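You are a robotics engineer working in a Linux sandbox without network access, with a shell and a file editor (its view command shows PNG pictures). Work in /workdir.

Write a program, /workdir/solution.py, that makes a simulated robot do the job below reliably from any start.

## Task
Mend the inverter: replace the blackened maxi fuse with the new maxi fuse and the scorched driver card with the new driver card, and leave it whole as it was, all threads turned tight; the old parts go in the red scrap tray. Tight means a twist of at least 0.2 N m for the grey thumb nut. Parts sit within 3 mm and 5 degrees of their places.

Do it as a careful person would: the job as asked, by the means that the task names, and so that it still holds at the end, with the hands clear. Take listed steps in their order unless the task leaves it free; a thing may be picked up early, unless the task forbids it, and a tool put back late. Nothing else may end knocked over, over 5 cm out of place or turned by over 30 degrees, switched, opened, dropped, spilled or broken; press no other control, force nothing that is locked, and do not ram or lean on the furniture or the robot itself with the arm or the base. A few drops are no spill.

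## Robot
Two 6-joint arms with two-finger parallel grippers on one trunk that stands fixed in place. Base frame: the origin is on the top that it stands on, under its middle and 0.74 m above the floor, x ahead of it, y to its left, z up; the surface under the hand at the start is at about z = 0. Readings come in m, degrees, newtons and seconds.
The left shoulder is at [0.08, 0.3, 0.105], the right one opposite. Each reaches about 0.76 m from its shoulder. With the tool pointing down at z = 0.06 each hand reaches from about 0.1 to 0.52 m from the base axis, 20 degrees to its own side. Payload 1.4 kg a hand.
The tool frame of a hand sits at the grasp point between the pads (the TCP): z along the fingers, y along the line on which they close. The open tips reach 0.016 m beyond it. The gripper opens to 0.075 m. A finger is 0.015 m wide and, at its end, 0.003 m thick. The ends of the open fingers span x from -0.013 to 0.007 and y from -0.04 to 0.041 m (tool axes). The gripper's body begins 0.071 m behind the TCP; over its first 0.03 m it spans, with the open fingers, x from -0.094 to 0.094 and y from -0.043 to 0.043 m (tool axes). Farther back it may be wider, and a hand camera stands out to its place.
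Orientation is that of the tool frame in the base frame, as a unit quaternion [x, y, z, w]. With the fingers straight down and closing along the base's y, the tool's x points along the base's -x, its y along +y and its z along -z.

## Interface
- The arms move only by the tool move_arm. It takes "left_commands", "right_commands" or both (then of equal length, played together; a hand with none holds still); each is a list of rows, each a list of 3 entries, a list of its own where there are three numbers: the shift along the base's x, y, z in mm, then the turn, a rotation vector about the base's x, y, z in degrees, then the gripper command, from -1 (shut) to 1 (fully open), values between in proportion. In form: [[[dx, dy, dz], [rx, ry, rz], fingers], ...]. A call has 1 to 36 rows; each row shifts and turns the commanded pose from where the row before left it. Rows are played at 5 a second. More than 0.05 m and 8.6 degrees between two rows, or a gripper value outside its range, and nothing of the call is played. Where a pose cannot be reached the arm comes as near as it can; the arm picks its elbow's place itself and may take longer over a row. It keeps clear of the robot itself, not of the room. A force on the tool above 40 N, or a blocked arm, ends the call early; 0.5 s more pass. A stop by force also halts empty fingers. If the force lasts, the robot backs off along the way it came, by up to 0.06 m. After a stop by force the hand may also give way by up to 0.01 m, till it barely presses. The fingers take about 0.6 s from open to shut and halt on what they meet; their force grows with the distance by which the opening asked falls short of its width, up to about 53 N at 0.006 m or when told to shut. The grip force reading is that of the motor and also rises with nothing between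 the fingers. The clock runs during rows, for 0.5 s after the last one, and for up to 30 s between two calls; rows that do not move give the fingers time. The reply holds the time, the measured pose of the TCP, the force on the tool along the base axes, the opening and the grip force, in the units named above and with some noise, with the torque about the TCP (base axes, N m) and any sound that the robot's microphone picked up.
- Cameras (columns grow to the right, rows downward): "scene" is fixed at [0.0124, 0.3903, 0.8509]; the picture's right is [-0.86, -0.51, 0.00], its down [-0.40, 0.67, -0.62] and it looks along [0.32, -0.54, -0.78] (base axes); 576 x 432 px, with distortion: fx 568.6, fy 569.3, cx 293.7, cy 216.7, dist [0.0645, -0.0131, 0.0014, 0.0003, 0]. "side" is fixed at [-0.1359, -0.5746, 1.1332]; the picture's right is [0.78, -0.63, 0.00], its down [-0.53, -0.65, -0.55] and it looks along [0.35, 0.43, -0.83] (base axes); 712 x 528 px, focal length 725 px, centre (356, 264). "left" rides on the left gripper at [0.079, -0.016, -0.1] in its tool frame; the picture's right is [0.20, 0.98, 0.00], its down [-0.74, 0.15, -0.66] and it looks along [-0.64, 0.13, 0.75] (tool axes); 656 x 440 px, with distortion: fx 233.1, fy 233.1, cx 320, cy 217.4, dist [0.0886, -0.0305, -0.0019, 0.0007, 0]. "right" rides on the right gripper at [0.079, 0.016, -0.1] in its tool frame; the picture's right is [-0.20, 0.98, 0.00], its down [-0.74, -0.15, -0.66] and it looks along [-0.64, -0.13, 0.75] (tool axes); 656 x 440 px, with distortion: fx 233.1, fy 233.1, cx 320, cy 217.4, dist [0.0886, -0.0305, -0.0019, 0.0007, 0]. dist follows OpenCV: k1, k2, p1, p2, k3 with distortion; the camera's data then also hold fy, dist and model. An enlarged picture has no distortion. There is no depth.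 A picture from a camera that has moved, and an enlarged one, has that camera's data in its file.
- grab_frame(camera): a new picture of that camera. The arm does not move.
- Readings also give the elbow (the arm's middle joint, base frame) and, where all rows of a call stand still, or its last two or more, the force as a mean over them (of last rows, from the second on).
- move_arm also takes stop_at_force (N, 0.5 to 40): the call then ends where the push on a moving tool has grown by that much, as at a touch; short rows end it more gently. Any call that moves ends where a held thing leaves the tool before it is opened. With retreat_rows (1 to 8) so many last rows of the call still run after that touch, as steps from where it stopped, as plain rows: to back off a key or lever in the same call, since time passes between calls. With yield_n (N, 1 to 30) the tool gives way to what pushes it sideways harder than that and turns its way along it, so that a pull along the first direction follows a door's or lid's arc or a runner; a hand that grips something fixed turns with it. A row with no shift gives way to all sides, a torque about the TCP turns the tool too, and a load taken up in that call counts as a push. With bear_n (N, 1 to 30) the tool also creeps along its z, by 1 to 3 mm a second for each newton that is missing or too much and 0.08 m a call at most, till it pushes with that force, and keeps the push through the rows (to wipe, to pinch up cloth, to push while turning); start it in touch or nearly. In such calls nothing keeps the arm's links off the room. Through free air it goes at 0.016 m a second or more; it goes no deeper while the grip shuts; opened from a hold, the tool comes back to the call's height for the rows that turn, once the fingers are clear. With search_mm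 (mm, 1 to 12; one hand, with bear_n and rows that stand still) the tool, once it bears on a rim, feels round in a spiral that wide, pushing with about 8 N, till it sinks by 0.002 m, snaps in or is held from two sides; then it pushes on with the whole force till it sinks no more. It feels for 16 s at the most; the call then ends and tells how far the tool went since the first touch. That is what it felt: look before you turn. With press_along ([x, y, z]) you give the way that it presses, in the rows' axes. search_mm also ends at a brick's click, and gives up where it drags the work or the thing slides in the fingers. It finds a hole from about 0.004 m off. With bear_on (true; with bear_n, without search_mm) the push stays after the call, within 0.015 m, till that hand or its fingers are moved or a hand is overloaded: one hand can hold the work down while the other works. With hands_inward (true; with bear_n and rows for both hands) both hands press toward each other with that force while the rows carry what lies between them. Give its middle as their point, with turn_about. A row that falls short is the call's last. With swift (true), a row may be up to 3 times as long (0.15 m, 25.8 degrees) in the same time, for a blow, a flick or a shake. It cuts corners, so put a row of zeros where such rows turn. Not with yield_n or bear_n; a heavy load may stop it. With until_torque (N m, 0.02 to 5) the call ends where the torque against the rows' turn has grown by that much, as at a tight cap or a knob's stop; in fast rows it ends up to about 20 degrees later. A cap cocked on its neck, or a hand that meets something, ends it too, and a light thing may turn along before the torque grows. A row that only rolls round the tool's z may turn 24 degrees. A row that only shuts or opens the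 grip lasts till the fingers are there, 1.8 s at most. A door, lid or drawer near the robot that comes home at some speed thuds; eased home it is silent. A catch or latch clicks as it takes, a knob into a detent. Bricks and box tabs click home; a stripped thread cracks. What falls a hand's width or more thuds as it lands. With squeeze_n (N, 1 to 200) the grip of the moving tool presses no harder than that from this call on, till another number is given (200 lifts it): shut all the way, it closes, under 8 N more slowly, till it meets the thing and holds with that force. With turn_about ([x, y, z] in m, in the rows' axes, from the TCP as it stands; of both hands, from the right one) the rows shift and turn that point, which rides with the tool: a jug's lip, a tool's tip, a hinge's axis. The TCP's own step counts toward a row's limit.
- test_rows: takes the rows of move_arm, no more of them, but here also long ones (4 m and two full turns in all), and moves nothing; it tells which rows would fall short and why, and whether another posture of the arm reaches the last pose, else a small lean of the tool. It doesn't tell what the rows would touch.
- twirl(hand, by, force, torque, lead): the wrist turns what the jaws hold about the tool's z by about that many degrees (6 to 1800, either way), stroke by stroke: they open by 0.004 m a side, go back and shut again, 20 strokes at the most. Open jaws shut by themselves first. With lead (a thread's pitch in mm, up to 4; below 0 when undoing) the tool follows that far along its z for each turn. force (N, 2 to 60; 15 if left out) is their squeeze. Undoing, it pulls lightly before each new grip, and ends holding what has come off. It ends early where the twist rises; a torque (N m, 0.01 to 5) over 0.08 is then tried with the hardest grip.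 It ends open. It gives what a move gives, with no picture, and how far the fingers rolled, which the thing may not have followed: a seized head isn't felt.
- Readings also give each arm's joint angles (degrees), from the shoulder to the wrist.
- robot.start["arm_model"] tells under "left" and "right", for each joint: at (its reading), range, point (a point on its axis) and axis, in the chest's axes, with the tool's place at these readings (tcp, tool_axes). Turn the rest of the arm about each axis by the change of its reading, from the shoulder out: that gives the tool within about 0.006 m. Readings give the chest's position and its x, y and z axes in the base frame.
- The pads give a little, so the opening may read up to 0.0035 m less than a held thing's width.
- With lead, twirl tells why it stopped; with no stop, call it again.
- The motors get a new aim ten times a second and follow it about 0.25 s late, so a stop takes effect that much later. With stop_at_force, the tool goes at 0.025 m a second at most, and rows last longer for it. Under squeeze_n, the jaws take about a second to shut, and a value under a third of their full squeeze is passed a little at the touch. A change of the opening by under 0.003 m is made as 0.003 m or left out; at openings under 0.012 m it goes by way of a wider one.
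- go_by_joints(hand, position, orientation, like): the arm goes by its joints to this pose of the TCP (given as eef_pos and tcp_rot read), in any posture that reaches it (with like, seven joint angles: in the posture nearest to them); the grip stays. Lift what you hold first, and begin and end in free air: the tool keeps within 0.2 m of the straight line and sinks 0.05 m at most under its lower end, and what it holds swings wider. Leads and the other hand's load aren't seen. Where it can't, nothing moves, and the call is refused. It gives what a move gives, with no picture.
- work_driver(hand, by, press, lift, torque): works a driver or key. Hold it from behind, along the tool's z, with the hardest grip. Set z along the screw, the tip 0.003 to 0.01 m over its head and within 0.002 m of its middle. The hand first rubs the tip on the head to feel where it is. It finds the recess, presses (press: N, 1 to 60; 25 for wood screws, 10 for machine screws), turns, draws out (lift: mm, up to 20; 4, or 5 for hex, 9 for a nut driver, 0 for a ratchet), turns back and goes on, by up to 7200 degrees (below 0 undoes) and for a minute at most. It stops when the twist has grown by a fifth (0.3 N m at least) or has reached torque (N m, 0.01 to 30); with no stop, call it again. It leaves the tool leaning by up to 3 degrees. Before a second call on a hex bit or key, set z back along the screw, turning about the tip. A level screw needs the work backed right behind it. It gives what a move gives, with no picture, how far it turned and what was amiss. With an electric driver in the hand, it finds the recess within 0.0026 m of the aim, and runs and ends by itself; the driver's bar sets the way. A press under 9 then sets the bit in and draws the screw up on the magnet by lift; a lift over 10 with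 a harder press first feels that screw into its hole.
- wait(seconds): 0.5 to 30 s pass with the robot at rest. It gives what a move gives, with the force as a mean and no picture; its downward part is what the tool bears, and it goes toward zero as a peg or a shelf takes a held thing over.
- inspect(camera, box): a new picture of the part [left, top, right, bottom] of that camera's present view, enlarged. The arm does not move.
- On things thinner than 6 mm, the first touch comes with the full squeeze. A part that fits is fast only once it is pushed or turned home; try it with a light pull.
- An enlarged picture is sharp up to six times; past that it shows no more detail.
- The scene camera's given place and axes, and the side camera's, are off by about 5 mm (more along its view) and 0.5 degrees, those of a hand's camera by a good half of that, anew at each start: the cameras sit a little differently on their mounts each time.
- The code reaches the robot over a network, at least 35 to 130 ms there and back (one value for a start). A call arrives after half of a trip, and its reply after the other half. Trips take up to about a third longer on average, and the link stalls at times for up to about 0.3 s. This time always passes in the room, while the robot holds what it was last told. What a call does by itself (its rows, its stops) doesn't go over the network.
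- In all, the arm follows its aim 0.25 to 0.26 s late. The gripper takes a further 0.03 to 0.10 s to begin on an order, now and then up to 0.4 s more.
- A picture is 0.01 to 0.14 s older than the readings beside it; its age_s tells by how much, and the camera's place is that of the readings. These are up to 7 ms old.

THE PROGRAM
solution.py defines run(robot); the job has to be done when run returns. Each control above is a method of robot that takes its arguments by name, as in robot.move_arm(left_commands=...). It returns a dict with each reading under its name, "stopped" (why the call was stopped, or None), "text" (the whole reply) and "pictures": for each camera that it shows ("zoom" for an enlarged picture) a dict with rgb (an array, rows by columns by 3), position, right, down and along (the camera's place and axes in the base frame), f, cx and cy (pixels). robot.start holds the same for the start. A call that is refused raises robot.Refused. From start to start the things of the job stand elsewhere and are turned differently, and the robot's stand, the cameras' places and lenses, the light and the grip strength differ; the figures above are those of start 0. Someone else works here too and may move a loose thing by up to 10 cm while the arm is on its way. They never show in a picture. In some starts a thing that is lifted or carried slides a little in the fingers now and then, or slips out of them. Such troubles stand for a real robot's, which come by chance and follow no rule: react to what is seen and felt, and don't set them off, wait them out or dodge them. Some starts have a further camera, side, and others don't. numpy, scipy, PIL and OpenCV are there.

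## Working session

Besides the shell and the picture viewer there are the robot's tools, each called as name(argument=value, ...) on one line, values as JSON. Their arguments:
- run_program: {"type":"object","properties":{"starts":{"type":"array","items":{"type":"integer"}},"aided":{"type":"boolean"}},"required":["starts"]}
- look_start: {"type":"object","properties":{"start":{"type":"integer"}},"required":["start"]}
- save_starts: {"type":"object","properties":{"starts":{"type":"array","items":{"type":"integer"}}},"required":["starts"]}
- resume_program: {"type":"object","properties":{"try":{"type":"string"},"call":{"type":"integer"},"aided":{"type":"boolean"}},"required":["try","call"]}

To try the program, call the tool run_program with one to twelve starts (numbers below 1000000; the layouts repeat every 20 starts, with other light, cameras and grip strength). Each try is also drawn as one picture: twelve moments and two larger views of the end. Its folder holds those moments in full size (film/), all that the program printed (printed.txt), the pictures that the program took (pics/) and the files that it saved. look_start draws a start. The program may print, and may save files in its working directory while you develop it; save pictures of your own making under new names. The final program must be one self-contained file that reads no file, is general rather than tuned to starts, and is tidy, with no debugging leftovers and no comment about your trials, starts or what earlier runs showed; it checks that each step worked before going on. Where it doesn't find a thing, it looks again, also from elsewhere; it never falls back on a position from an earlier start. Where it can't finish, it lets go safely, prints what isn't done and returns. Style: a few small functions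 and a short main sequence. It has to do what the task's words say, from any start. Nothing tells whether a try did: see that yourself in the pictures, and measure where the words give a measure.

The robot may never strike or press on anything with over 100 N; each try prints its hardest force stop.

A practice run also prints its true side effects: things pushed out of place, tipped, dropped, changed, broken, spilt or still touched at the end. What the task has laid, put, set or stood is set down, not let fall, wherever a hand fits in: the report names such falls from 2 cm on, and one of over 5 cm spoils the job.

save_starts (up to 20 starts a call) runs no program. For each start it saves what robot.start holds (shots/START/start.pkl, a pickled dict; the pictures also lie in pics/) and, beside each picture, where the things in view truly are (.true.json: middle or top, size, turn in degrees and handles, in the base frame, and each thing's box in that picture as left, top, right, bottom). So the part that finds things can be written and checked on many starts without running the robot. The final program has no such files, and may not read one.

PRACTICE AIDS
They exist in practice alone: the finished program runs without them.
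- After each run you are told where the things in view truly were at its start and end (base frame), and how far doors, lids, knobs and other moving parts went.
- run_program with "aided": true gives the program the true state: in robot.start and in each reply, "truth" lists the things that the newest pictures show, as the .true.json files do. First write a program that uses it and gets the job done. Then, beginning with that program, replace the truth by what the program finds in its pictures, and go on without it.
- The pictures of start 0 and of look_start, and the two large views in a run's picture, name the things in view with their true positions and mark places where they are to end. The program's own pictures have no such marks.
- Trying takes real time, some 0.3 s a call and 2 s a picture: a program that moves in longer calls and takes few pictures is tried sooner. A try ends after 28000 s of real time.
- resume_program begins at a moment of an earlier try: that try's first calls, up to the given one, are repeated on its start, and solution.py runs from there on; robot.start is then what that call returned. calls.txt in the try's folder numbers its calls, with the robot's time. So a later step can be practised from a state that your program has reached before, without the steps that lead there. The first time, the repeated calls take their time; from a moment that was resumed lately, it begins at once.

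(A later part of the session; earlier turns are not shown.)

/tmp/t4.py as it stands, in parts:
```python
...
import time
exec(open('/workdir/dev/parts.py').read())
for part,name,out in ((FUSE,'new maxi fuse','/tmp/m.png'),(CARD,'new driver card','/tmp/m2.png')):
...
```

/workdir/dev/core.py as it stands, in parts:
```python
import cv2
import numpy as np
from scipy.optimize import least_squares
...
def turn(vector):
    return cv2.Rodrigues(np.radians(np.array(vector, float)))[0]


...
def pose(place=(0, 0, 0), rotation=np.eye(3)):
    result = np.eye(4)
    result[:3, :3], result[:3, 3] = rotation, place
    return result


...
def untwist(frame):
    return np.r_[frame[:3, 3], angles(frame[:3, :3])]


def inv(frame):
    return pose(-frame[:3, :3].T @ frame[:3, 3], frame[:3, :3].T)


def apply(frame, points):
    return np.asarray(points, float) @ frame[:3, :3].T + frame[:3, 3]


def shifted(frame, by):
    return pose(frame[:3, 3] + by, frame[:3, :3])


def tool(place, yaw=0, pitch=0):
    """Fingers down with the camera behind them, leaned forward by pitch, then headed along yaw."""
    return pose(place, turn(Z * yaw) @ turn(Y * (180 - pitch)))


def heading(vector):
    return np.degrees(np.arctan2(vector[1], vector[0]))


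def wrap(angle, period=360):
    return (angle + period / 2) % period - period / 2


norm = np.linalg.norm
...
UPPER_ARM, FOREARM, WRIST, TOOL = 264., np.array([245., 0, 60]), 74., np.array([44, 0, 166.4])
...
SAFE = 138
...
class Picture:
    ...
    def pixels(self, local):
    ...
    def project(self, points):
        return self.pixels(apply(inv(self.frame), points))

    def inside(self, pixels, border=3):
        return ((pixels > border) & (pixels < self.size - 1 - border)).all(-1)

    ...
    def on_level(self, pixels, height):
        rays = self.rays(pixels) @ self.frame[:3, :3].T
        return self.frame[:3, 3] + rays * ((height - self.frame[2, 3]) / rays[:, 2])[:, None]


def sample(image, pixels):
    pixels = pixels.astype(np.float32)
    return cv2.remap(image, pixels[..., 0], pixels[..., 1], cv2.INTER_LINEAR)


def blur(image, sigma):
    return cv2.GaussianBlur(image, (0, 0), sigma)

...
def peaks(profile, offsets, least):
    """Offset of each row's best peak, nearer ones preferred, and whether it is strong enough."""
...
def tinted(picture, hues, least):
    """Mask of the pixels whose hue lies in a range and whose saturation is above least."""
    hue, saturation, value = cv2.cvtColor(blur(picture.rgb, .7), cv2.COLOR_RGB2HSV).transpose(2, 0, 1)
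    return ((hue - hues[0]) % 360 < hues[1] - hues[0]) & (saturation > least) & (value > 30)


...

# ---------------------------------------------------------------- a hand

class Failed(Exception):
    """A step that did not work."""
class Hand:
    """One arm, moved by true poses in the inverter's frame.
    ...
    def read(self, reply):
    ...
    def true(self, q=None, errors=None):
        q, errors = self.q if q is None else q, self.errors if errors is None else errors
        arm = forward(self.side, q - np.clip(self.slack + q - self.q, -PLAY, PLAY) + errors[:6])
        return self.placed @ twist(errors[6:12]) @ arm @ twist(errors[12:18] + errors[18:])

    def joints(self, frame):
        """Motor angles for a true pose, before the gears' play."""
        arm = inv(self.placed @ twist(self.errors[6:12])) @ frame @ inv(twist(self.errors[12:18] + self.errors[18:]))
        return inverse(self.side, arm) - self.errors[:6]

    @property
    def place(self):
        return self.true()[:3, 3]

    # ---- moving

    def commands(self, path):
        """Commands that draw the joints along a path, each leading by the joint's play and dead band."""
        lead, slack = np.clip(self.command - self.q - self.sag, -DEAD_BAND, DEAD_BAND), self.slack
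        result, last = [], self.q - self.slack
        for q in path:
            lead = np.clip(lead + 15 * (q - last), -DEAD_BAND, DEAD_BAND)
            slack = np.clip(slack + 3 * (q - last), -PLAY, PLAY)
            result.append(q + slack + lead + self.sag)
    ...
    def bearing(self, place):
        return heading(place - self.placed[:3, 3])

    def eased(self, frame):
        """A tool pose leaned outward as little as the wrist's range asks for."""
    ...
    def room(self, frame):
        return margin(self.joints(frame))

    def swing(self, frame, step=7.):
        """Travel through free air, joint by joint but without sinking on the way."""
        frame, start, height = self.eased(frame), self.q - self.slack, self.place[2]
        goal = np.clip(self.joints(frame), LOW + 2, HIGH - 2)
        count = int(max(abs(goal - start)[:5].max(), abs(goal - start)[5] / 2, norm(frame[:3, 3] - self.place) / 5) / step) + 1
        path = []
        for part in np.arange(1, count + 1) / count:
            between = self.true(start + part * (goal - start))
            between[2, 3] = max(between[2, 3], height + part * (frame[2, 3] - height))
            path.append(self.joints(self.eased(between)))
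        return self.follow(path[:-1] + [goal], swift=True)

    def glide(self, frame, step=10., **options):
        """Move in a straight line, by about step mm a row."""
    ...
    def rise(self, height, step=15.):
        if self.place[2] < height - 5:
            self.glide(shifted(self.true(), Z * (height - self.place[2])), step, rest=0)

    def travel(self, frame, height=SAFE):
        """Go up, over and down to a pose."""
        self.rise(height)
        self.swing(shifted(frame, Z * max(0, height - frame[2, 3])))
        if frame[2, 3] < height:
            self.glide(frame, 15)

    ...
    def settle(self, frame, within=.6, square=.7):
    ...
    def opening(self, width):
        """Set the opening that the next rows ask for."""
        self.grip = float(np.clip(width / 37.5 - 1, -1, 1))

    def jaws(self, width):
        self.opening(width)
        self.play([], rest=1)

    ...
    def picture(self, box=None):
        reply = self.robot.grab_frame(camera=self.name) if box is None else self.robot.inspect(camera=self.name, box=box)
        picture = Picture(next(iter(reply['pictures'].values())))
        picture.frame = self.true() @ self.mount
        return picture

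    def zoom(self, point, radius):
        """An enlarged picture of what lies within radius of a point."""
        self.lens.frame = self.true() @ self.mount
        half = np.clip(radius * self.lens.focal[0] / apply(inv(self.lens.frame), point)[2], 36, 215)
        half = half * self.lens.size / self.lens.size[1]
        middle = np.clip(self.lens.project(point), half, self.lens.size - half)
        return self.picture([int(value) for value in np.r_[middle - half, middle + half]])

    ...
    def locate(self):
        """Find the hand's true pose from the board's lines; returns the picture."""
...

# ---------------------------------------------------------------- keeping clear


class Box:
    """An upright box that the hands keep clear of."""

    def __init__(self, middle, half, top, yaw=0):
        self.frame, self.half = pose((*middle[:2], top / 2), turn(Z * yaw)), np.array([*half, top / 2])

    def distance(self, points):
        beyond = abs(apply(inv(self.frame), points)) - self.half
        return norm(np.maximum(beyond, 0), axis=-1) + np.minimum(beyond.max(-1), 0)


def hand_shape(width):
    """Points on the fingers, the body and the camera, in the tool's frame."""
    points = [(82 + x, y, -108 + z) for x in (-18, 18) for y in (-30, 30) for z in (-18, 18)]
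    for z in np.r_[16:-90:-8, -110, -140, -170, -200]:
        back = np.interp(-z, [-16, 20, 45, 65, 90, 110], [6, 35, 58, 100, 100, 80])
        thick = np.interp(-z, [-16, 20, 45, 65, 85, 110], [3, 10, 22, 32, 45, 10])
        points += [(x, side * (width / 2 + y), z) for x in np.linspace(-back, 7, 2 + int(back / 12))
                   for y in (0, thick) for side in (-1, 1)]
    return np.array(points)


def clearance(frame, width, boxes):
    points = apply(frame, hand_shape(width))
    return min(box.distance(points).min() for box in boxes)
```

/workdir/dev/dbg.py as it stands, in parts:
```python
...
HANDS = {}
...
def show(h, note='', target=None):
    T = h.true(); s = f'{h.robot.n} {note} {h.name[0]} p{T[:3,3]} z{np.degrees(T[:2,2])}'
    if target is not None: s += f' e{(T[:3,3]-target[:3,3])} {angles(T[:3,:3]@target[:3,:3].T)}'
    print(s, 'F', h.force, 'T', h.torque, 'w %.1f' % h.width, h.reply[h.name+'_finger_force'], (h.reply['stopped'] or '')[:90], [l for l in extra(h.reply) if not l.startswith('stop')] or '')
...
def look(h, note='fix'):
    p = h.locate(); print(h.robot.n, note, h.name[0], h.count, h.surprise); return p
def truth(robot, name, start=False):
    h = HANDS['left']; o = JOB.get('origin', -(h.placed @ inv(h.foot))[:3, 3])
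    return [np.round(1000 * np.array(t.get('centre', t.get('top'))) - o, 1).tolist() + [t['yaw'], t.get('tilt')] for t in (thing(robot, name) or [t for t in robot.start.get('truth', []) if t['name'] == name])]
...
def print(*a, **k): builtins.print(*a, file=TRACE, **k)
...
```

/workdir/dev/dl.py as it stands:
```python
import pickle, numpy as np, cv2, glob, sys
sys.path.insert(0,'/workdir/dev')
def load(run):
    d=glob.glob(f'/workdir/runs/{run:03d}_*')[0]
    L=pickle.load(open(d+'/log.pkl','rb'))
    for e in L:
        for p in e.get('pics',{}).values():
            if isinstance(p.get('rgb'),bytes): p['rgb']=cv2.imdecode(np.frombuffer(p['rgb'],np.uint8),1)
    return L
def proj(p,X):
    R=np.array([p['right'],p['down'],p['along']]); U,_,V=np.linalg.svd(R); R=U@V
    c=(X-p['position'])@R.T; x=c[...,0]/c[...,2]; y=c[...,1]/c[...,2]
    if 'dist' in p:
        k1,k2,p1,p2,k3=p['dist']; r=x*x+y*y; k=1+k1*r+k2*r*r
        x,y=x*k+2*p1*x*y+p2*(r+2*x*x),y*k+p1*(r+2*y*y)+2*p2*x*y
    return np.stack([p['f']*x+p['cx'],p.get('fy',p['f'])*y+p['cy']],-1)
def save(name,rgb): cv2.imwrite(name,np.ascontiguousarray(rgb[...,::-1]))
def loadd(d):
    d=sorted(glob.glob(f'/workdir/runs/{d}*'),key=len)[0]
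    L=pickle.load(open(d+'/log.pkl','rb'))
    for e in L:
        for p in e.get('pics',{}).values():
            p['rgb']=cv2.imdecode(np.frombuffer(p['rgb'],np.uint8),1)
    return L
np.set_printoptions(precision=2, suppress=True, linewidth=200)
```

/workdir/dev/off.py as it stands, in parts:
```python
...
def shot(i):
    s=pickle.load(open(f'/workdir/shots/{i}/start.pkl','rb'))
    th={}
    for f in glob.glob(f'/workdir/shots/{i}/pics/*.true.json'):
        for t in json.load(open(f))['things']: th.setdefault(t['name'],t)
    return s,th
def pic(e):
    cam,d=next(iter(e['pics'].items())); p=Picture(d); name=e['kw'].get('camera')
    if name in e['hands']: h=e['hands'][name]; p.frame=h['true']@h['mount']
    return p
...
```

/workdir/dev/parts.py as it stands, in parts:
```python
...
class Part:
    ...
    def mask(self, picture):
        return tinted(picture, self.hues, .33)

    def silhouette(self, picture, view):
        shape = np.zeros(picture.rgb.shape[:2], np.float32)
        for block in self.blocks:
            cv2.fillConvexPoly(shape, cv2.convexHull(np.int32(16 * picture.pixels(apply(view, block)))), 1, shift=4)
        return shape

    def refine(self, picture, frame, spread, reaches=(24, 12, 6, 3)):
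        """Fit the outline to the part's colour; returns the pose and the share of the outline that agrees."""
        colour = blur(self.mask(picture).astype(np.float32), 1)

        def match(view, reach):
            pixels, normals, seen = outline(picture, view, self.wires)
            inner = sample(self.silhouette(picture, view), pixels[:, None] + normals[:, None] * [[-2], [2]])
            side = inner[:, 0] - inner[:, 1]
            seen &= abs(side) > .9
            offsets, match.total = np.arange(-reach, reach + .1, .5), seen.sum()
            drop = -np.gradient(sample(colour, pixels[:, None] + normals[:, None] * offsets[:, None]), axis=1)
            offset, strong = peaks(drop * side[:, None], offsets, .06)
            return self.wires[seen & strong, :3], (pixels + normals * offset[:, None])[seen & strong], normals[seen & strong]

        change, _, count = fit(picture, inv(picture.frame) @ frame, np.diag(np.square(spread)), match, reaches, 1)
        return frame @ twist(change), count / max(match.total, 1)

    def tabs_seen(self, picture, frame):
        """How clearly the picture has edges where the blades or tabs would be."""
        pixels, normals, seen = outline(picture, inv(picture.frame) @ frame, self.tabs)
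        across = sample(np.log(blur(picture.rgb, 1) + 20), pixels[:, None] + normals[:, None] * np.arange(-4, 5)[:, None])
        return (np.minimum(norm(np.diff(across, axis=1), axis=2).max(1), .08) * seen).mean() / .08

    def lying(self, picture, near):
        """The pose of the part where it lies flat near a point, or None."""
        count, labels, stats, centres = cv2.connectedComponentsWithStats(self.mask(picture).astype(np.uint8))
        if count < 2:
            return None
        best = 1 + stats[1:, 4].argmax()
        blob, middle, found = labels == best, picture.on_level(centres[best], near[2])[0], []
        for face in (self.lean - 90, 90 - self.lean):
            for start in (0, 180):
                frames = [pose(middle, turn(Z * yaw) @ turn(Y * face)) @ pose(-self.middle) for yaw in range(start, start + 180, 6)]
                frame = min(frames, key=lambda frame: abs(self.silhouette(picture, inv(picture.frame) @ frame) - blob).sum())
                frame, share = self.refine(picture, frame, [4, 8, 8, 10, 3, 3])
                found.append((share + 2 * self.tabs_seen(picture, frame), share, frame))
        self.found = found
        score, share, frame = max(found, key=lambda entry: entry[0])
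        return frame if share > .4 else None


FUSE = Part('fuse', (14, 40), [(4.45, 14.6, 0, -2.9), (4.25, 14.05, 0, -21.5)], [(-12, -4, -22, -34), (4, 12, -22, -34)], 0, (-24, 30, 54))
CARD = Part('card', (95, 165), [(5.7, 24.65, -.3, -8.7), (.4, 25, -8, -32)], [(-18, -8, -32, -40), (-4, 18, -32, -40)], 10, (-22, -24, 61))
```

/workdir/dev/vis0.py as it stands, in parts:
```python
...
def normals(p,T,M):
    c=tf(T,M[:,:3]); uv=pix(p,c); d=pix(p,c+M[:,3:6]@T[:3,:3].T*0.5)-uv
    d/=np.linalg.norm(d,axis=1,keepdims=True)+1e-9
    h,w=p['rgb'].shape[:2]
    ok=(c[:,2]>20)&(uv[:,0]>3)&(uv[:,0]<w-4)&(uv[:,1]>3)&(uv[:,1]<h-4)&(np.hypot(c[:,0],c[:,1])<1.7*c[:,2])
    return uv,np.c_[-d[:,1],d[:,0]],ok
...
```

```bash
cd /workdir && export PYTHONPATH=$PYTHONPATH:/workdir/dev; python3 - <<'E'
s=open('dev/parts.py').read()
old=s[s.index("            drop = -np.gradient"):s.index("            return self.wires[seen & strong")]
s=s.replace(old,'''            across = pixels[:, None] + normals[:, None] * offsets[:, None]
            profile = -np.gradient(sample(colour, across), axis=1) * side[:, None]
            if reach < 5:
                profile = norm(np.gradient(sample(smooth, across), axis=1), axis=2) * (profile.max(1) > .04)[:, None] / 20
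            offset, strong = peaks(profile, offsets, .06)
''').replace("colour = blur(self.mask(picture).astype(np.float32), 1)","colour, smooth = blur(self.mask(picture).astype(np.float32), 1), blur(picture.rgb, 1)").replace("reaches=(24, 12, 6, 3)","reaches=(24, 12, 6, 4, 3)")
open('dev/parts.py','w').write(s)
E
python3 /tmp/t4.py | cut -c1-3,24-
```

```text
20 ] 0.89 [ 0.36  0.02 -0.32] yaw 0.1 tilt 91.8 90 nz 1.00 0.2
20 ] 0.95 [ 0.12 -0.43  0.32] yaw 1.5 tilt 91.9 90 nz 1.00 0.2
21 ] 0.83 [ 0.14  0.93 -0.86] yaw -0.3 tilt 92.7 90 nz -1.00 0.2
21 ] 0.68 [ 3.08 -3.17 -7.93] yaw 0.3 tilt 88.8 90 nz 1.00 0.2
22 ] 0.93 [ 1.65 -3.15  5.81] yaw -0.2 tilt 96.9 90 nz 0.99 0.2
22 ] 0.94 [-1.35  0.32  2.21] yaw 0.4 tilt 89.8 90 nz 1.00 0.2
26 ] 0.77 [ 2.12  2.77 -6.67] yaw 2.8 tilt 89.5 105 nz -1.00 0.2
26 ] 0.90 [-2.28  2.45  3.92] yaw 1.5 tilt 95.6 105 nz 0.99 0.2
28 ] 0.67 [-2.95 -4.35  5.  ] yaw 2.8 tilt 90.9 85 nz -1.00 0.2
28 ] 0.91 [-3.52 -0.9   4.68] yaw -2.3 tilt 82.4 85 nz 0.98 0.2
29 ] 0.89 [-3.04  1.12  0.32] yaw 0.3 tilt 90.4 90 nz 1.00 0.2
29 ] 0.98 [-4.32  1.32  2.12] yaw 0.8 tilt 91.9 90 nz 1.00 0.2
30 ] 0.67 [ 0.74  0.35 -0.37] yaw 0.6 tilt 91.6 90 nz 1.00 0.2
30 ] 0.80 [ 1.5  -0.41 -1.73] yaw -0.1 tilt 90.1 90 nz 1.00 0.2
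31 ] 0.48 [ 2.88  1.21 -5.74] yaw 0.2 tilt 89.3 90 nz -1.00 0.2
31 ] 0.78 [ 4.88 -4.71 -8.9 ] yaw 0.6 tilt 90.0 90 nz -1.00 0.2
36 ] 0.93 [-1.28  0.89  1.28] yaw -0.4 tilt 90.8 90 nz 1.00 0.2
36 ] 0.90 [-1.14  0.07  0.96] yaw -0.3 tilt 88.3 90 nz -1.00 0.2
38 ] 0.94 [ 5.13  0.6  -0.17] yaw -0.1 tilt 98.4 98 nz 0.99 0.2
38 ] 0.76 [ 0.58 -0.49 -1.35] yaw 0.7 tilt 85.6 98 nz 1.00 0.2
20 ] 0.99 [-0.86 -0.17  2.49] yaw 0.1 tilt 77.3 78 nz 0.97 0.2
20 ] 0.95 [-2.83  0.06  1.86] yaw 2.2 tilt 78.5 78 nz 0.97 0.2
21 ] 0.82 [-0.35  0.4   2.06] yaw -0.1 tilt 81.6 80 nz 0.99 0.2
21 ] 0.90 [0.07 0.6  3.39] yaw 0.6 tilt 81.0 80 nz 0.99 0.2
22 ] 0.91 [-1.71 -0.57  6.32] yaw 0.2 tilt 81.9 80 nz 0.99 0.2
22 ] 0.97 [-0.62  0.35  3.15] yaw 0.4 tilt 81.4 80 nz 0.99 0.2
26 ] 0.91 [-0.95 -0.06  5.97] yaw 0.3 tilt 81.6 80 nz 0.99 0.2
26 ] 1.00 [0.03 0.76 3.04] yaw 0.8 tilt 80.4 80 nz 0.99 0.2
28 ] 0.88 [ 0.85 -9.78 11.17] yaw 0.2 tilt 80.9 80 nz 0.99 0.2
28 ] 0.96 [-3.15 -5.59 11.32] yaw 0.6 tilt 80.3 80 nz 0.99 0.2
29 ] 0.96 [-2.01  0.43  4.44] yaw -0.4 tilt 78.7 78 nz 0.98 0.2
29 ] 0.96 [-2.04  1.92  4.98] yaw 0.3 tilt 79.4 78 nz 0.98 0.2
30 ] 0.98 [-2.7   0.42  3.17] yaw 0.7 tilt 77.7 78 nz 0.96 0.2
30 ] 0.79 [-0.89  1.28  3.54] yaw 0.3 tilt 81.7 78 nz 0.98 0.3
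31 ] 0.95 [-3.22  0.84  5.3 ] yaw -0.5 tilt 87.0 85 nz 1.00 0.3
31 ] 0.94 [-0.74 -0.12  1.51] yaw -0.5 tilt 85.6 85 nz 1.00 0.3
36 ] 0.95 [-0.85  0.34  3.73] yaw 0.0 tilt 83.1 80 nz 0.99 0.2
36 ] 0.96 [-0.2   0.72  3.54] yaw 0.3 tilt 80.8 80 nz 0.99 0.3
38 ] 0.98 [-1.39  0.31  5.  ] yaw 0.3 tilt 80.5 80 nz 0.99 0.2
38 ] 0.95 [-0.39  0.63  3.13] yaw 0.5 tilt 79.8 80 nz 0.98 0.2
```

```bash
cd /workdir && export PYTHONPATH=$PYTHONPATH:/workdir/dev; python3 - <<'E'
s=open('dev/core.py').read()
i=s.index("# ---------------------------------------------------------------- keeping clear")
s=s[:i].rstrip()+'\n'
clear='''# ---------------------------------------------------------------- keeping clear


class Box:
    """An upright box that the hands keep clear of."""

    def __init__(self, middle, half, top, yaw=0):
        self.view, self.half = inv(pose((*middle[:2], top - 100), turn(Z * yaw))), np.array([*half, 100])

    def distance(self, points):
        beyond = abs(apply(self.view, points)) - self.half
        return norm(np.maximum(beyond, 0), axis=-1) + np.minimum(beyond.max(-1), 0)


class Rod:
    def __init__(self, ends, radius):
        self.start, self.axis, self.radius = ends[0], ends[1] - ends[0], radius

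    def distance(self, points):
        along = np.clip((points - self.start) @ self.axis / (self.axis @ self.axis), 0, 1)
        return norm(points - self.start - along[:, None] * self.axis, axis=1) - self.radius


@functools.lru_cache
def hand_shape(width):
    """Points on the fingers, the body and the camera, in the tool's frame."""
    points = [(82 + x, y, -108 + z) for x in (-18, 18) for y in (-30, 0, 30) for z in (-18, 18)]
    points += [(x, 0, -110) for x in range(15, 70, 12)]
    points += [(x, y, z) for x in (-94, -44, 7) for y in (-43, 0, 43) for z in range(-71, -240, -28)]
    for z in np.r_[16:-90:-8]:
        back = np.interp(-z, [-16, 0, 20, 45, 65], [0, 13, 35, 58, 100])
        thick = np.interp(-z, [-16, 0, 20, 45, 65, 85], [3, 6, 10, 22, 32, 45])
        points += [(x, side * (width / 2 + y), z) for x in np.linspace(-back, 7, 2 + int(back / 12))
                   for y in (0, thick) for side in (-1, 1)]
    return np.array(points)

'''
k=s.index("# ---------------------------------------------------------------- a hand")
s=s[:k]+clear+s[k:]
s=s.replace("import cv2\n","import functools\n\nimport cv2\n",1)
s=s.replace('''    def swing(self''','''    def shape(self, frame, width):
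        """Points on the hand and on the wrist's motor, which stands out from it."""
        wrist = apply(frame, -TOOL)
        across = turn(Z * self.bearing(wrist)) @ Y
        out = np.cross(frame[:3, 2], across) / norm(np.cross(frame[:3, 2], across))
        motor = np.array([(x, y, z) for x in (-25, 10, 45) for y in (-35, 0, 35) for z in (60, 100)])
        return np.vstack([apply(frame, hand_shape(width)), wrist + motor @ [np.cross(out, across), across, out]])

    def clearance(self, frame, width, obstacles):
        """The gap between the hand at a pose and the obstacles or the robot itself."""
        q, points = self.joints(frame), self.shape(frame, width)
        shoulder = self.placed @ pose(rotation=turn(Z * self.side * q[0])) @ pose(20 * X, turn(Y * q[1]))
        body = [Rod(apply(self.placed, [-105 * Z, 20 * Z]), 62), Rod(apply(shoulder, [0 * Z, UPPER_ARM * Z]), 50),
                Rod(apply(self.base, [-40 * Z, 10 * Z]), 55), Rod(apply(self.base, [0 * Z, 70 * Z]), 45),
                Rod(apply(self.base, [(0, 0, 90), (-170, 0, 600)]), 32)]
        return min(obstacle.distance(points).min() for obstacle in body + obstacles)

    def choose(self, options, obstacles, enough=8.):
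        """Of options (cost, opening, poses, ...), the one in reach with the most clearance for its cost."""
        best, chosen = -np.inf, None
        for option in sorted(options, key=lambda option: option[0]):
            cost, width, frames = option[:3]
            if enough - cost > best and min(map(self.room, frames)) > 3:
                gap = min(self.clearance(frame, width, obstacles) for frame in frames)
                if gap > 0 and min(gap, enough) - cost > best:
                    best, chosen = min(gap, enough) - cost, option
        if chosen is None:
            raise Failed(f'the {self.name} hand has no room')
        self.gap = best + chosen[0]
        return chosen[1:]

    def swing(self''')
s=s.replace('''    @property
    def place(self):''','''    @property
    def base(self):
        return self.placed @ inv(self.foot)

    @property
    def place(self):''')
open('dev/core.py','w').write(s)
s=open('dev/parts.py').read()
s=s.replace("[(5.7, 24.65, -.3, -8.7), (.4, 25, -8, -32)]","[(5.7, 24.8, -.3, -8.7), (.6, 25.2, -8, -32.2)]")
old=s[s.index("    def lying(self"):s.index("FUSE = ")]
s=s.replace(old,'''    def flat(self, place, yaw, face):
        """The pose of the part at rest with its middle at a place; face is 1 with its x up and -1 with it down."""
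        return pose(place, turn(Z * yaw) @ turn(Y * face * (self.lean - 90))) @ pose(-self.middle)

    def lying(self, picture):
        """The pose of the part where it lies flat, or None."""
        count, labels, stats, centres = cv2.connectedComponentsWithStats(self.mask(picture).astype(np.uint8))
        if count < 2:
            return None
        best, found = 1 + stats[1:, 4].argmax(), []
        blob, middle = labels == best, resting(picture, centres[best], 4.5)
        for face in (-1, 1):
            for start in (0, 180):
                frame = min((self.flat(middle, yaw, face) for yaw in range(start, start + 180, 6)),
                            key=lambda frame: abs(self.silhouette(picture, inv(picture.frame) @ frame) - blob).sum())
                frame, share = self.refine(picture, frame, [4, 8, 8, 10, 3, 3])
                found.append((share + 2 * self.tabs_seen(picture, frame), frame))
        self.score, frame = max(found, key=lambda entry: entry[0])
        middle = apply(frame, self.middle)
        return shifted(frame, resting(picture, picture.project(middle), 4.5) - middle) if self.score > 1.7 else None

    def track(self, picture, frame, spread):
        """The part's pose where it is seen near an expected one, or None."""
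        shape = self.silhouette(picture, inv(picture.frame) @ frame)
        padded = np.pad(self.mask(picture).astype(np.float32), 200)
        shift = np.array(cv2.minMaxLoc(cv2.matchTemplate(padded, blur(shape, 4), cv2.TM_CCORR))[3]) - 200
        depth = apply(inv(picture.frame) @ frame, self.middle)[2]
        frame, self.score = self.refine(picture, shifted(frame, picture.frame[:3, :2] @ (shift * depth / picture.focal)), spread)
        return frame if self.score > .3 else None


def ground(place):
    """Height of the board or the table under something that lies at a place."""
    return float(np.interp(max(abs(place[0] - 50) - 165, abs(place[1]) - 385), [0, 20], [8, 0]))


def resting(picture, pixel, height):
    """The point at a pixel that lies a height above the ground."""
    return picture.on_level(pixel, ground(picture.on_level(pixel, height + 4)[0]) + height)[0]


''')
open('dev/parts.py','w').write(s)
E
cat > dev/new.py <<'E'

# ---------------------------------------------------------------- the new parts

STUDS = np.array([(-51, 86, 0), (51, 86, 0), (-51, -86, 0), (51, -86, 0)], float)
GROUND = [Box((0, 0), (900, 900), -4), Box((50, 0), (161, 381), 4), Box((330, 0), (90, 300), 99)]
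HOLDERS = [Box((x, y), half, 23) for x in (-62, 177) for y, half in ((-167, (8, 18)), (-243, (5, 24)))]
CHASSIS = ([Box((0, 5), (63, 104), 32), Box((8, 0), (42, 65), 62)] + [Box(stud, (5, 5), 88) for stud in STUDS]
           + [Box((0, y), (4, 4), 76) for y in (-58, 58)])


def hover(hand, place, obstacles):
    """Look down on a place, with the board in view if that can be."""
    toward = heading(np.array([50, np.clip(place[1], -250, 250), 0]) - place + 60 * X)
    options = [(abs(wrap(yaw - toward)) / 30 + height / 25, 75, [hand.eased(tool((*place[:2], level), yaw)) for level in (height, SAFE)])
               for yaw in hand.bearing(place) + np.arange(-100, 101, 20) for height in (75, 105, SAFE)]
    hand.opening(75)
    hand.travel(hand.choose(options, obstacles, 20)[1][0])
    return hand.locate()


def pinches(part, lie):
    """Ways to pinch a lying part. The cheapest are by its width with its top away from the camera."""
    face = np.sign(lie[2, 0])
    flat = lie @ pose(rotation=[[0, 0, face], [0, -face, 0], [1, 0, 0]])
    for yaw, size, downs, cost in ((0, part.width, part.pinch, 0), (180, part.width, part.pinch, 3),
                                   (90, part.length, [part.length / 2], 4), (-90, part.length, [part.length / 2], 4)):
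        for rank, down in enumerate(downs):
            for pitch in (25, 15, 5) if yaw == 0 else (0, 15, 25):
                for play, depth in ((14, 3.5), (14, 1.5), (8, 3.5), (8, 1.5)):
                    grip = flat @ tool((-down, 0, -depth), yaw, pitch) @ pose((-3.5, 0, -16))
                    extra = rank / 2 + (14 - play) / 6 + (3.5 - depth) / 4 + (25 - pitch if yaw == 0 else pitch / 5) / 10
                    yield cost + extra, size + play, [grip, shifted(grip, 40 * Z)], size, yaw == 0 and pitch > 5


def better_place(hand, part, lie, grip, width, obstacles):
    """A tool pose that lays the held part where it can be pinched the right way."""
    options = []
    for x in range(130, 331, 25):
        for y in range(-300, 1, 30):
            spot = apply(hand.base, (x, y, 0))
            spot[2] = ground(spot) + 4.5
            if abs(spot[0] + 122) > 35 and min(box.distance(spot) for box in obstacles[len(GROUND):]) > 38:
                for turned in range(-90, 91, 15):
                    laid = part.flat(spot, hand.bearing(spot) + turned + 180 * (lie[2, 0] > 0), np.sign(lie[2, 0]))
                    cost = norm([x - 220, y + 160]) / 100 + abs(turned) / 100
                    options.append((cost, width, [shifted(frame, 6 * Z) for frame in (laid @ inv(lie) @ grip, next(pinches(part, laid))[2][0])]))
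    return shifted(hand.choose(options, obstacles, 7)[1][0], -6 * Z)


def take_lying(hand, part, near, obstacles):
    for attempt in range(5):
        hover(hand, near, obstacles)
        hand.robot.tag = 'lying'; lie = part.lying(hand.zoom(near, 45)); hand.robot.tag = ''
        print('lie', untwist(lie), part.score, hand.count, truth(hand.robot, TRUE[part.name]))
        near = apply(lie, part.middle)
        width, (grip, above), size, ready = hand.choose(pinches(part, lie), obstacles, 5)
        print('grip', untwist(inv(lie) @ grip), width, size, ready, hand.gap)
        hand.opening(width + 10); hand.rise(SAFE); hand.travel(above); look(hand)
        hand.robot.tag = 'lying'; again = part.lying(hand.zoom(near, 40)); hand.robot.tag = ''
        print('again', untwist(inv(lie) @ again), part.score)
        move = apply(again, part.middle) - near
        lie, grip = shifted(lie, move), shifted(grip, move)
        hand.opening(width); hand.glide(shifted(grip, 20 * Z)); hand.settle(shifted(grip, 20 * Z), 1, 1.5)
        hand.glide(grip, 5); hand.settle(grip, 1.2, 2); show(hand, 'down', grip); held = inv(hand.true()) @ lie
        hand.jaws(0); show(hand, 'shut', grip); hand.glide(shifted(grip, 50 * Z))
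        if abs(hand.width - size + 1) > 3:
            print('missed'); hand.jaws(width); continue
        if ready:
            hand.robot.tag = 'given'; frame = hand.true() @ held
            seen = part.track(hand.zoom(apply(frame, part.middle), 35), frame, [3, 1, 3, 1, 6, 1]); hand.robot.tag = ''
            print('held', untwist(inv(frame) @ seen), part.score)
            return inv(hand.true()) @ seen
        down = better_place(hand, part, lie, grip, width, obstacles)
        hand.travel(shifted(down, 25 * Z)); look(hand); hand.glide(shifted(down, -Z), 5); show(hand, 'laid', down); hand.jaws(width)
        near = apply(down @ inv(grip) @ lie, part.middle)
        hand.glide(shifted(down, 40 * Z))


def hand_over(giver, taker, part, held):
    giver.travel(giver.base @ tool((175, -10, 110), 90, 55)); look(giver); show(giver, 'giver')
    frame = giver.true() @ held
    if part is FUSE and frame[2, 0] < 0:
        frame = frame @ pose(rotation=turn(Z * 180))
    taker.opening(part.thickness + 14)
    for back in (55, 25):
        grip = frame @ part.grip
        stand = shifted(grip, frame[:3, 2] * back)
        taker.travel(stand, 170) if back == 55 else taker.glide(stand)
        show(taker, 'stand', stand); look(taker)
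        taker.robot.tag = 'take'; HANDS['left'].errors_frame = frame; seen = part.track(taker.zoom(apply(frame, part.middle), 45), frame, [4, 4, 4, 3, 3, 3]); taker.robot.tag = ''
        print('seen', untwist(frame), untwist(inv(frame) @ seen), part.score); frame = seen
    grip = frame @ part.grip
    taker.settle(shifted(grip, frame[:3, 2] * 25), 1, 1.5); taker.glide(grip, 5); taker.settle(grip, 1, 1.5); show(taker, 'in', grip)
    giver.robot.tag = 'both'; giver.zoom(frame[:3, 3], 50); giver.robot.tag = ''
    taker.jaws(0); show(taker, 'shut', grip); giver.jaws(part.width + 16); show(giver, 'open')
    giver.glide(giver.true() @ pose(-45 * Z)); show(giver, 'back'); show(taker, 'has', grip)
    giver.robot.tag = 'both'; giver.zoom(frame[:3, 3], 50); taker.robot.tag = 'hand'; taker.zoom(apply(frame, part.middle), 30); giver.robot.tag = ''
TRUE = {'fuse': 'new maxi fuse', 'card': 'new driver card'}
FUSE.pinch, CARD.pinch = (16, 11, 6), (7.5,)
FUSE.grip, CARD.grip = tool((0, 1, 3), -90, 12), tool((0, 3, 3), -90, 12)
E
cat > /tmp/t6.py <<'E'
from off import *
import time
from scipy.spatial import cKDTree
exec(open('/workdir/dev/parts.py').read()); exec(open('/workdir/dev/new.py').read())
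class Rb: pass
for i in range(20):
    s,th=shot(i); r=Rb(); r.start=s; o=np.round(np.array(th['inverter cover']['centre'])*[40,40,0])*25
    R=Hand(r,'right'); L=Hand(r,'left'); R.placed=pose(-o)@R.foot; L.placed=pose(-o)@L.foot
    t=th['red scrap tray']; obs=GROUND+HOLDERS+CHASSIS+[Box(np.array(t['centre'])*1000-o,(65,45),33,t['yaw'])]
    for part in (FUSE,CARD):
        t=th[TRUE[part.name]]; c=np.array(t['centre'])*1000-o; out=f'{i} {part.name}'
        for flip in (0,180):
            lie=part.flat(c,t['yaw']+90+flip,1); lie=shifted(lie,c-apply(lie,-Z*part.length/2)); t0=time.time()
            try:
                w,(g,a),size,ready=R.choose(pinches(part,lie),obs,5); out+=f' | w{w:.0f} s{size:.0f} {ready} gap {R.gap:.1f}'
                if not ready: d=better_place(R,part,lie,g,w,obs); out+=f' -> {(d[:3,3]+o).round()} {R.gap:.1f}'
            except Failed as e: out+=' | FAIL'
            out+=' %.1fs'%(time.time()-t0)
        print(out)
for part in (FUSE,CARD):
  for face in (1,-1):
    lie=part.flat((0,0,4.5),0,face); g=next(pinches(part,lie))[2][0]; G=R.base@tool((175,-10,110),90,55); fr=G@inv(g)@lie; T=fr@part.grip
    print(part.name,face,R.joints(G),L.joints(T),L.joints(shifted(T,fr[:3,2]*55)),cKDTree(R.shape(G,part.width)).query(L.shape(T,part.thickness+14))[0].min())
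E
python3 /tmp/t6.py
```

```text
0 fuse | w43 s29 False gap 5.0 -> [ 146. -150.   17.] 7.0 0.1s | w43 s29 True gap 5.0 0.0s
0 card | FAIL 0.1s | w54 s40 False gap 4.0 -> [156. -97.  18.] 7.0 0.2s
1 fuse | w43 s29 False gap 4.1 -> [158. -84.  19.] 7.0 0.3s | w48 s34 False gap 3.9 -> [152. -95.  19.] 7.0 0.3s
1 card | w54 s40 False gap 1.3 -> [149. -94.  18.] 7.0 0.3s | w64 s50 False gap 5.0 -> [158. -82.  19.] 7.0 0.1s
2 fuse | w43 s29 False gap 4.6 -> [ 255. -210.   25.] 7.0 0.2s | w37 s29 True gap 4.5 0.1s
2 card | w64 s50 True gap 5.0 0.0s | w64 s50 True gap 4.7 0.0s
3 fuse | w43 s29 False gap 5.0 -> [ 256. -159.   19.] 7.0 0.2s | w43 s29 True gap 5.0 0.0s
3 card | w64 s50 False gap 5.0 -> [ 262. -187.   19.] 7.0 0.3s | w64 s50 True gap 4.7 0.0s
4 fuse | w43 s29 True gap 5.0 0.0s | w43 s29 True gap 4.6 0.0s
4 card | FAIL 0.1s | FAIL 0.1s
5 fuse | w43 s29 True gap 5.0 0.0s | w43 s29 True gap 5.0 0.0s
5 card | w64 s50 True gap 4.7 0.0s | w64 s50 False gap 5.0 -> [ 158. -150.   18.] 7.0 0.1s
6 fuse | w43 s29 False gap 4.5 -> [ 248. -205.   25.] 7.0 0.1s | w43 s29 True gap 5.0 0.0s
6 card | w64 s50 True gap 5.0 0.0s | w64 s50 True gap 4.7 0.0s
7 fuse | w43 s29 True gap 5.0 0.0s | w43 s29 False gap 5.0 -> [ 146. -150.   17.] 7.0 0.1s
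7 card | w64 s50 False gap 5.0 -> [ 162. -150.   19.] 7.0 0.1s | w58 s50 True gap 4.5 0.0s
8 fuse | w43 s29 False gap 4.5 -> [ 247. -176.   27.] 7.0 0.1s | w43 s29 True gap 3.0 0.0s
8 card | w64 s50 False gap 5.0 -> [ 237. -217.   27.] 7.0 0.1s | w64 s50 True gap 4.7 0.0s
9 fuse | FAIL 0.2s | FAIL 0.2s
9 card | w64 s50 True gap 4.7 0.0s | w64 s50 False gap 5.0 -> [ 257. -212.   26.] 7.0 0.1s
10 fuse | w48 s34 False gap 4.6 -> [153. -96.  17.] 7.0 0.2s | w48 s34 False gap 4.6 -> [152. -95.  17.] 7.0 0.2s
10 card | FAIL 0.1s | w48 s40 False gap 1.1 -> [149. -94.  16.] 5.7 0.8s
11 fuse | w48 s34 False gap 5.0 -> [149. -94.  17.] 7.0 0.1s | w48 s34 False gap 5.0 -> [156. -97.  17.] 7.0 0.2s
11 card | w64 s50 False gap 5.0 -> [ 158. -150.   18.] 7.0 0.1s | w64 s50 True gap 5.0 0.0s
12 fuse | w43 s29 True gap 5.0 0.0s | w43 s29 True gap 5.0 0.0s
12 card | w64 s50 True gap 4.7 0.0s | w58 s50 False gap 2.7 -> [ 158. -150.   18.] 7.0 0.2s
13 fuse | w48 s34 False gap 5.0 -> [149. -94.  17.] 7.0 0.2s | w48 s34 False gap 5.0 -> [149. -94.  17.] 7.0 0.3s
13 card | FAIL 0.1s | FAIL 0.1s
14 fuse | w43 s29 True gap 5.0 0.0s | w43 s29 True gap 4.6 0.0s
14 card | w64 s50 False gap 5.0 -> [ 236. -214.   27.] 7.0 0.1s | w58 s50 True gap 0.9 0.1s
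15 fuse | w43 s29 True gap 5.0 0.0s | w43 s29 False gap 5.0 -> [ 146. -150.   17.] 7.0 0.1s
15 card | w64 s50 True gap 4.7 0.0s | w64 s50 False gap 5.0 -> [ 158. -150.   18.] 7.0 0.1s
16 fuse | w43 s29 True gap 4.6 0.0s | w43 s29 True gap 5.0 0.0s
16 card | w64 s50 True gap 5.0 0.0s | w64 s50 True gap 4.7 0.0s
17 fuse | w48 s34 False gap 5.0 -> [149. -94.  17.] 7.0 0.3s | w48 s34 False gap 5.0 -> [149. -94.  17.] 7.0 0.2s
17 card | w64 s50 False gap 5.0 -> [ 158. -150.   18.] 7.0 0.1s | w64 s50 True gap 4.7 0.0s
18 fuse | w43 s29 True gap 5.0 0.0s | w43 s29 True gap 5.0 0.0s
18 card | w54 s40 False gap 4.9 -> [149. -94.  16.] 5.2 1.2s | w64 s50 False gap 5.0 -> [ 162. -150.   19.] 7.0 0.1s
19 fuse | w48 s34 False gap 5.0 -> [ 298. -267.   25.] 7.0 0.1s | w43 s29 True gap 4.6 0.1s
19 card | FAIL 0.1s | FAIL 0.1s
fuse 1 [ 57.27 -24.65 141.26  13.16  63.71 -20.24] [  51.52  -32.06  154.87    9.69   46.38 -115.45] [  39.19  -42.34  150.06   34.87   38.01 -129.  ] 8.789938526703484
fuse -1 [ 57.27 -24.65 141.26  13.16  63.71 -20.24] [ 47.86 -30.19 156.57  -3.87  65.53  68.37] [ 35.61 -42.77 153.57  15.65  55.41  60.41] 8.789938526703484
card 1 [ 57.27 -24.65 141.26  13.16  63.71 -20.24] [  52.48  -29.37  154.88    6.38   47.09 -114.57] [  40.94  -40.76  150.87   30.75   39.09 -126.79] 14.994824081900084
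card -1 [ 57.27 -24.65 141.26  13.16  63.71 -20.24] [ 49.83 -28.21 156.87  -6.61  67.2   69.52] [ 38.28 -41.83 154.52  12.72  57.58  62.29] 14.994824081900084
```

```bash
cd /workdir && export PYTHONPATH=$PYTHONPATH:/workdir/dev; python3 - <<'E'
s=open('dev/core.py').read()
s=s.replace("20 * Z]), 62)","10 * Z]), 42)").replace("UPPER_ARM * Z]), 50)","UPPER_ARM * Z]), 43)").replace("[-40 * Z, 10 * Z]), 55), Rod(apply(self.base, [0 * Z, 70 * Z]), 45)","[-40 * Z, 25 * Z]), 52), Rod(apply(self.base, [0 * Z, 75 * Z]), 38)").replace("600)]), 32)","600)]), 28)")
open('dev/core.py','w').write(s)
s=open('/tmp/t6.py').read()
s=s[:s.index("for part in (FUSE,CARD):\n  for face")]
s=s.replace("print(out)","if 'FAIL' in out or any(f'gap {k}.' in out for k in (0,1,2)): print(out)")
s+='''
res=[]
for x in (150,175,200,225):
 for y in (-60,-30,0,30):
  for yaw in (60,70,80,90,100):
   for pitch in (45,55,65):
    for roll in (-20,-10,0,10,20):
     G=R.base@tool((x,y,110),yaw,pitch)@pose(rotation=turn(Z*roll)); m=R.room(G)
     for face in (1,-1):
      part=CARD; lie=part.flat((0,0,4.5),0,face); g=next(pinches(part,lie))[2][0] if 0 else None
      key=face
      if key not in globals().setdefault('C',{}): C[key]=inv(next(pinches(part,lie))[2][0])@lie
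      fr=G@C[key]; T=fr@part.grip; m=min(m,L.room(T),L.room(shifted(T,fr[:3,2]*55)))
     res.append((round(m,1),x,y,yaw,pitch,roll))
res.sort(reverse=True); print(res[:12]); print([r for r in res if r[1]<=175][:8]); print([r for r in res if r[1]<=175 and r[5]==0][:8])
'''
open('/tmp/t6.py','w').write(s)
E
python3 /tmp/t6.py
```

```text
0 card | w54 s40 False gap 1.1 -> [149. -94.  16.] 5.2 1.1s | w54 s40 False gap 4.0 -> [156. -97.  18.] 7.0 0.2s
1 card | w54 s40 False gap 1.3 -> [149. -94.  18.] 7.0 0.3s | w64 s50 True gap 4.9 0.0s
4 card | FAIL 0.1s | w64 s50 False gap 5.0 -> [ 257. -212.   26.] 7.0 0.1s
9 fuse | w42 s34 False gap 0.1 -> [ 273. -209.   27.] 7.0 0.4s | w42 s34 False gap 0.1 -> [ 276. -216.   27.] 7.0 0.4s
10 card | w48 s40 False gap 3.9 -> [156. -97.  16.] 5.7 0.8s | w64 s50 False gap 0.3 -> [ 158. -150.   20.] 7.0 0.2s
12 card | w64 s50 True gap 4.7 0.0s | w58 s50 False gap 2.7 -> [ 158. -150.   18.] 7.0 0.2s
13 card | FAIL 0.1s | w54 s40 False gap 3.3 -> [149. -94.  16.] 5.2 1.1s
14 card | w64 s50 False gap 5.0 -> [ 236. -214.   27.] 7.0 0.1s | w58 s50 True gap 0.9 0.1s
19 card | w58 s50 False gap 0.8 -> [ 282. -272.   26.] 7.0 0.1s | FAIL 0.1s
[(np.float64(22.5), 150, -30, 100, 65, -10), (np.float64(22.3), 150, -60, 100, 65, 0), (np.float64(21.8), 150, 0, 100, 65, -10), (np.float64(21.3), 175, -60, 100, 65, -20), (np.float64(21.3), 150, -30, 100, 65, 0), (np.float64(21.2), 150, -30, 100, 65, -20), (np.float64(21.2), 150, -60, 100, 65, -10), (np.float64(21.1), 150, 0, 100, 65, -20), (np.float64(21.0), 175, -60, 100, 65, -10), (np.float64(20.6), 175, -30, 100, 65, -20), (np.float64(20.3), 150, -60, 100, 55, 10), (np.float64(19.9), 150, -60, 100, 65, -20)]
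[(np.float64(22.5), 150, -30, 100, 65, -10), (np.float64(22.3), 150, -60, 100, 65, 0), (np.float64(21.8), 150, 0, 100, 65, -10), (np.float64(21.3), 175, -60, 100, 65, -20), (np.float64(21.3), 150, -30, 100, 65, 0), (np.float64(21.2), 150, -30, 100, 65, -20), (np.float64(21.2), 150, -60, 100, 65, -10), (np.float64(21.1), 150, 0, 100, 65, -20)]
[(np.float64(22.3), 150, -60, 100, 65, 0), (np.float64(21.3), 150, -30, 100, 65, 0), (np.float64(19.3), 175, -60, 100, 55, 0), (np.float64(19.1), 150, -60, 100, 55, 0), (np.float64(18.3), 175, -60, 100, 65, 0), (np.float64(17.8), 150, 0, 100, 65, 0), (np.float64(15.9), 175, -30, 100, 55, 0), (np.float64(15.9), 150, -30, 100, 55, 0)]
```

```bash
cd /workdir && export PYTHONPATH=$PYTHONPATH:/workdir/dev; cat > /tmp/t7.py <<'E'
from off import *
exec(open('/workdir/dev/parts.py').read()); exec(open('/workdir/dev/new.py').read())
for part in (FUSE,CARD):
    o=''
    for d in sorted(glob.glob('/workdir/runs/015_*')):
        s,th=shot(int(d[-2:])-20); name=TRUE[part.name]
        e=[e for e in loadd(d.split('/')[-1]) if e['tag']==name and e['call']=='inspect'][0]; f=part.lying(pic(e))
        o+=' %.0f'%wrap(heading(f[:3,2])-th[name]['yaw'])
    print(o)
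class Rb: pass
for i,part in ((0,CARD),(4,CARD),(9,FUSE),(10,CARD),(13,CARD),(19,CARD),(14,CARD),(1,CARD)):
    s,th=shot(i); r=Rb(); r.start=s; o=np.round(np.array(th['inverter cover']['centre'])*[40,40,0])*25
    R=Hand(r,'right'); R.placed=pose(-o)@R.foot
    t=th['red scrap tray']; obs=dict(ground=GROUND,holders=HOLDERS,ch=CHASSIS,tray=[Box(np.array(t['centre'])*1000-o,(65,45),33,t['yaw'])])
    t=th[TRUE[part.name]]; c=np.array(t['centre'])*1000-o
    lie=part.flat(c,t['yaw']+90,1); lie=shifted(lie,c-apply(lie,-Z*part.length/2)); print(i,part.name,'top %.0f'%wrap(heading(lie[:3,2])-t['yaw']),'rel %.0f'%wrap(heading(lie[:3,2])-R.bearing(c)),'r %.0f'%norm((c-R.placed[:3,3])[:2]))
    flat = lie @ pose(rotation=[[0, 0, 1], [0, -1, 0], [1, 0, 0]])
    for yaw in (0,180,90,-90):
        out=f'  {yaw}'
        if abs(wrap(heading(lie[:3,2])+yaw-R.bearing(c)))>125: continue
        for pitch in (-25,-10,5,25):
            g=flat@tool((-(7.5 if yaw%180==0 else 20),0,-2),yaw,pitch)@pose((-3.5,0,-16)); w=(part.width if yaw%180==0 else part.length)+8
            out+=' | p%d room %.0f self %.0f/%.0f'%(pitch,R.room(g),R.clearance(g,w,[]),R.clearance(shifted(g,40*Z),w,[]))+' %.0f'%min(b.distance(R.shape(g,w)).min() for k in obs for b in obs[k])
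        print(out)
E
python3 /tmp/t7.py
```

```text
 -90 -90 -90 -87 -87 -90 -90 -90 -90 -90
 -92 -90 -89 -90 -90 -90 -87 -91 -90 -90
0 card top -90 rel -34 r 121
  0 | p-25 room 27 self -0/4 3 | p-10 room 32 self -12/-5 4 | p5 room 24 self -12/-6 5 | p25 room 15 self -18/-19 6
  90 | p-25 room 28 self -4/0 3 | p-10 room 28 self -1/7 4 | p5 room 22 self -3/2 4 | p25 room 16 self -19/-23 3
  -90 | p-25 room 13 self -23/-37 3 | p-10 room 14 self -24/-33 4 | p5 room 0 self -37/-23 4 | p25 room -33 self -35/-16 3
4 card top -90 rel -51 r 114
  0 | p-25 room 29 self 7/12 7 | p-10 room 29 self 5/16 8 | p5 room 23 self -2/9 7 | p25 room 17 self -17/-18 6
  90 | p-25 room 27 self -15/-12 -0 | p-10 room 30 self -26/-20 1 | p5 room 22 self -22/-15 1 | p25 room 14 self -25/-11 -0
9 fuse top -90 rel -173 r 270
  180 | p-25 room 10 self -20/-4 6 | p-10 room 26 self -17/-2 6 | p5 room 41 self -12/1 7 | p25 room 35 self -3/9 6
  90 | p-25 room 30 self 17/22 6 | p-10 room 35 self -19/-7 6 | p5 room 37 self -19/-21 7 | p25 room 28 self -16/-11 6
  -90 | p-25 room 37 self -42/-29 6 | p-10 room 37 self -28/-20 6 | p5 room 27 self -24/-18 7 | p25 room 12 self -1/11 6
10 card top -90 rel 7 r 150
  0 | p-25 room 26 self 30/29 3 | p-10 room 35 self 5/13 4 | p5 room 28 self -21/-12 3 | p25 room 14 self -30/-30 2
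  90 | p-25 room 25 self 10/12 4 | p-10 room 22 self 4/11 5 | p5 room 22 self 1/12 5 | p25 room 1 self 0/16 4
  -90 | p-25 room 31 self 27/28 4 | p-10 room 26 self 10/17 5 | p5 room 22 self 3/12 5 | p25 room 20 self 1/10 4
13 card top -90 rel 159 r 142
  180 | p-25 room 17 self 19/14 -3 | p-10 room 25 self 2/5 11 | p5 room 31 self -19/-9 12 | p25 room 24 self -20/-22 11
  90 | p-25 room 29 self 17/23 -4 | p-10 room 27 self 18/28 -3 | p5 room 21 self 23/35 -3 | p25 room -1 self 31/40 -4
  -90 | p-25 room 23 self 57/55 -4 | p-10 room 27 self 43/48 -3 | p5 room 28 self 29/40 -3 | p25 room 27 self 17/28 -4
19 card top -90 rel 113 r 123
  0 | p-25 room 23 self -21/-5 7 | p-10 room 24 self -20/-1 8 | p5 room 10 self -15/4 7 | p25 room -19 self -9/5 6
  180 | p-25 room 23 self 23/27 -2 | p-10 room 26 self 14/19 7 | p5 room 28 self -5/9 8 | p25 room 25 self -22/-2 7
  -90 | p-25 room 20 self 10/10 -3 | p-10 room 26 self -5/1 1 | p5 room 31 self -16/-9 1 | p25 room 21 self -17/-19 -0
14 card top -90 rel 122 r 255
  0 | p-25 room 20 self 81/82 2 | p-10 room 9 self 82/87 8 | p5 room -2 self 88/90 7 | p25 room -19 self 91/88 6
  180 | p-25 room 14 self 96/89 -14 | p-10 room 24 self 111/108 -3 | p5 room 32 self 122/122 1 | p25 room 41 self 107/111 7
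  -90 | p-25 room 8 self 87/76 -14 | p-10 room 21 self 97/90 -10 | p5 room 33 self 96/94 -6 | p25 room 43 self 76/79 -0
1 card top -90 rel 177 r 207
  180 | p-25 room 8 self 60/50 -3 | p-10 room 20 self 58/52 -2 | p5 room 31 self 43/44 -2 | p25 room 33 self 5/16 -2
  90 | p-25 room 26 self 91/89 -0 | p-10 room 27 self 92/93 1 | p5 room 26 self 93/96 1 | p25 room 17 self 94/96 -0
  -90 | p-25 room 24 self 94/91 -0 | p-10 room 27 self 93/94 1 | p5 room 27 self 93/96 1 | p25 room 22 self 93/96 -0
```

```bash
cd /workdir && export PYTHONPATH=$PYTHONPATH:/workdir/dev; cat > /tmp/t8.py <<'E'
from off import *
# pink holders: triangulate the slot-bearing top faces
rows=[]
for d in sorted(glob.glob('/workdir/runs/015_*')):
    for e in loadd(d.split('/')[-1]):
        if e['call']=='inspect' and e['tag'].startswith('new'):
            p=pic(e); m=tinted(p,(-25,8),.15)&~tinted(p,(-25,8),.55)
            for r in cv2.findContours(m.astype(np.uint8),cv2.RETR_EXTERNAL,cv2.CHAIN_APPROX_NONE)[0]:
                if cv2.contourArea(r)>6000 and p.inside(r[:,0]).all(): rows.append((p,r[:,0].astype(float)))
from scipy.spatial import ConvexHull
for y0 in (-167,-243):
    data=[(p,r[::6]) for p,r in rows if abs(p.on_level(r,16)[:,1].mean()-y0)<25]
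    def res(v):
        out=[]
        for p,r in data:
            h=cv2.convexHull(p.project([(v[0]+a*v[2],v[1]+b*v[3],z) for a in(-1,1) for b in (-1,1) for z in (8,v[4])]).astype(np.float32))
            out+=[cv2.pointPolygonTest(h,(float(a),float(b)),True) for a,b in r]
        return np.array(out)
    r=least_squares(res,[-62,y0,7,18,21],loss='soft_l1',diff_step=1e-3); print(len(data),r.x,np.median(abs(r.fun)))
E
python3 /tmp/t8.py
```

```text
6 [ -61.66 -164.87    9.27   19.38   22.85] 1.1515282833121763
4 [ -62.32 -239.03   -4.61   25.32   21.16] 1.226626636197477
```

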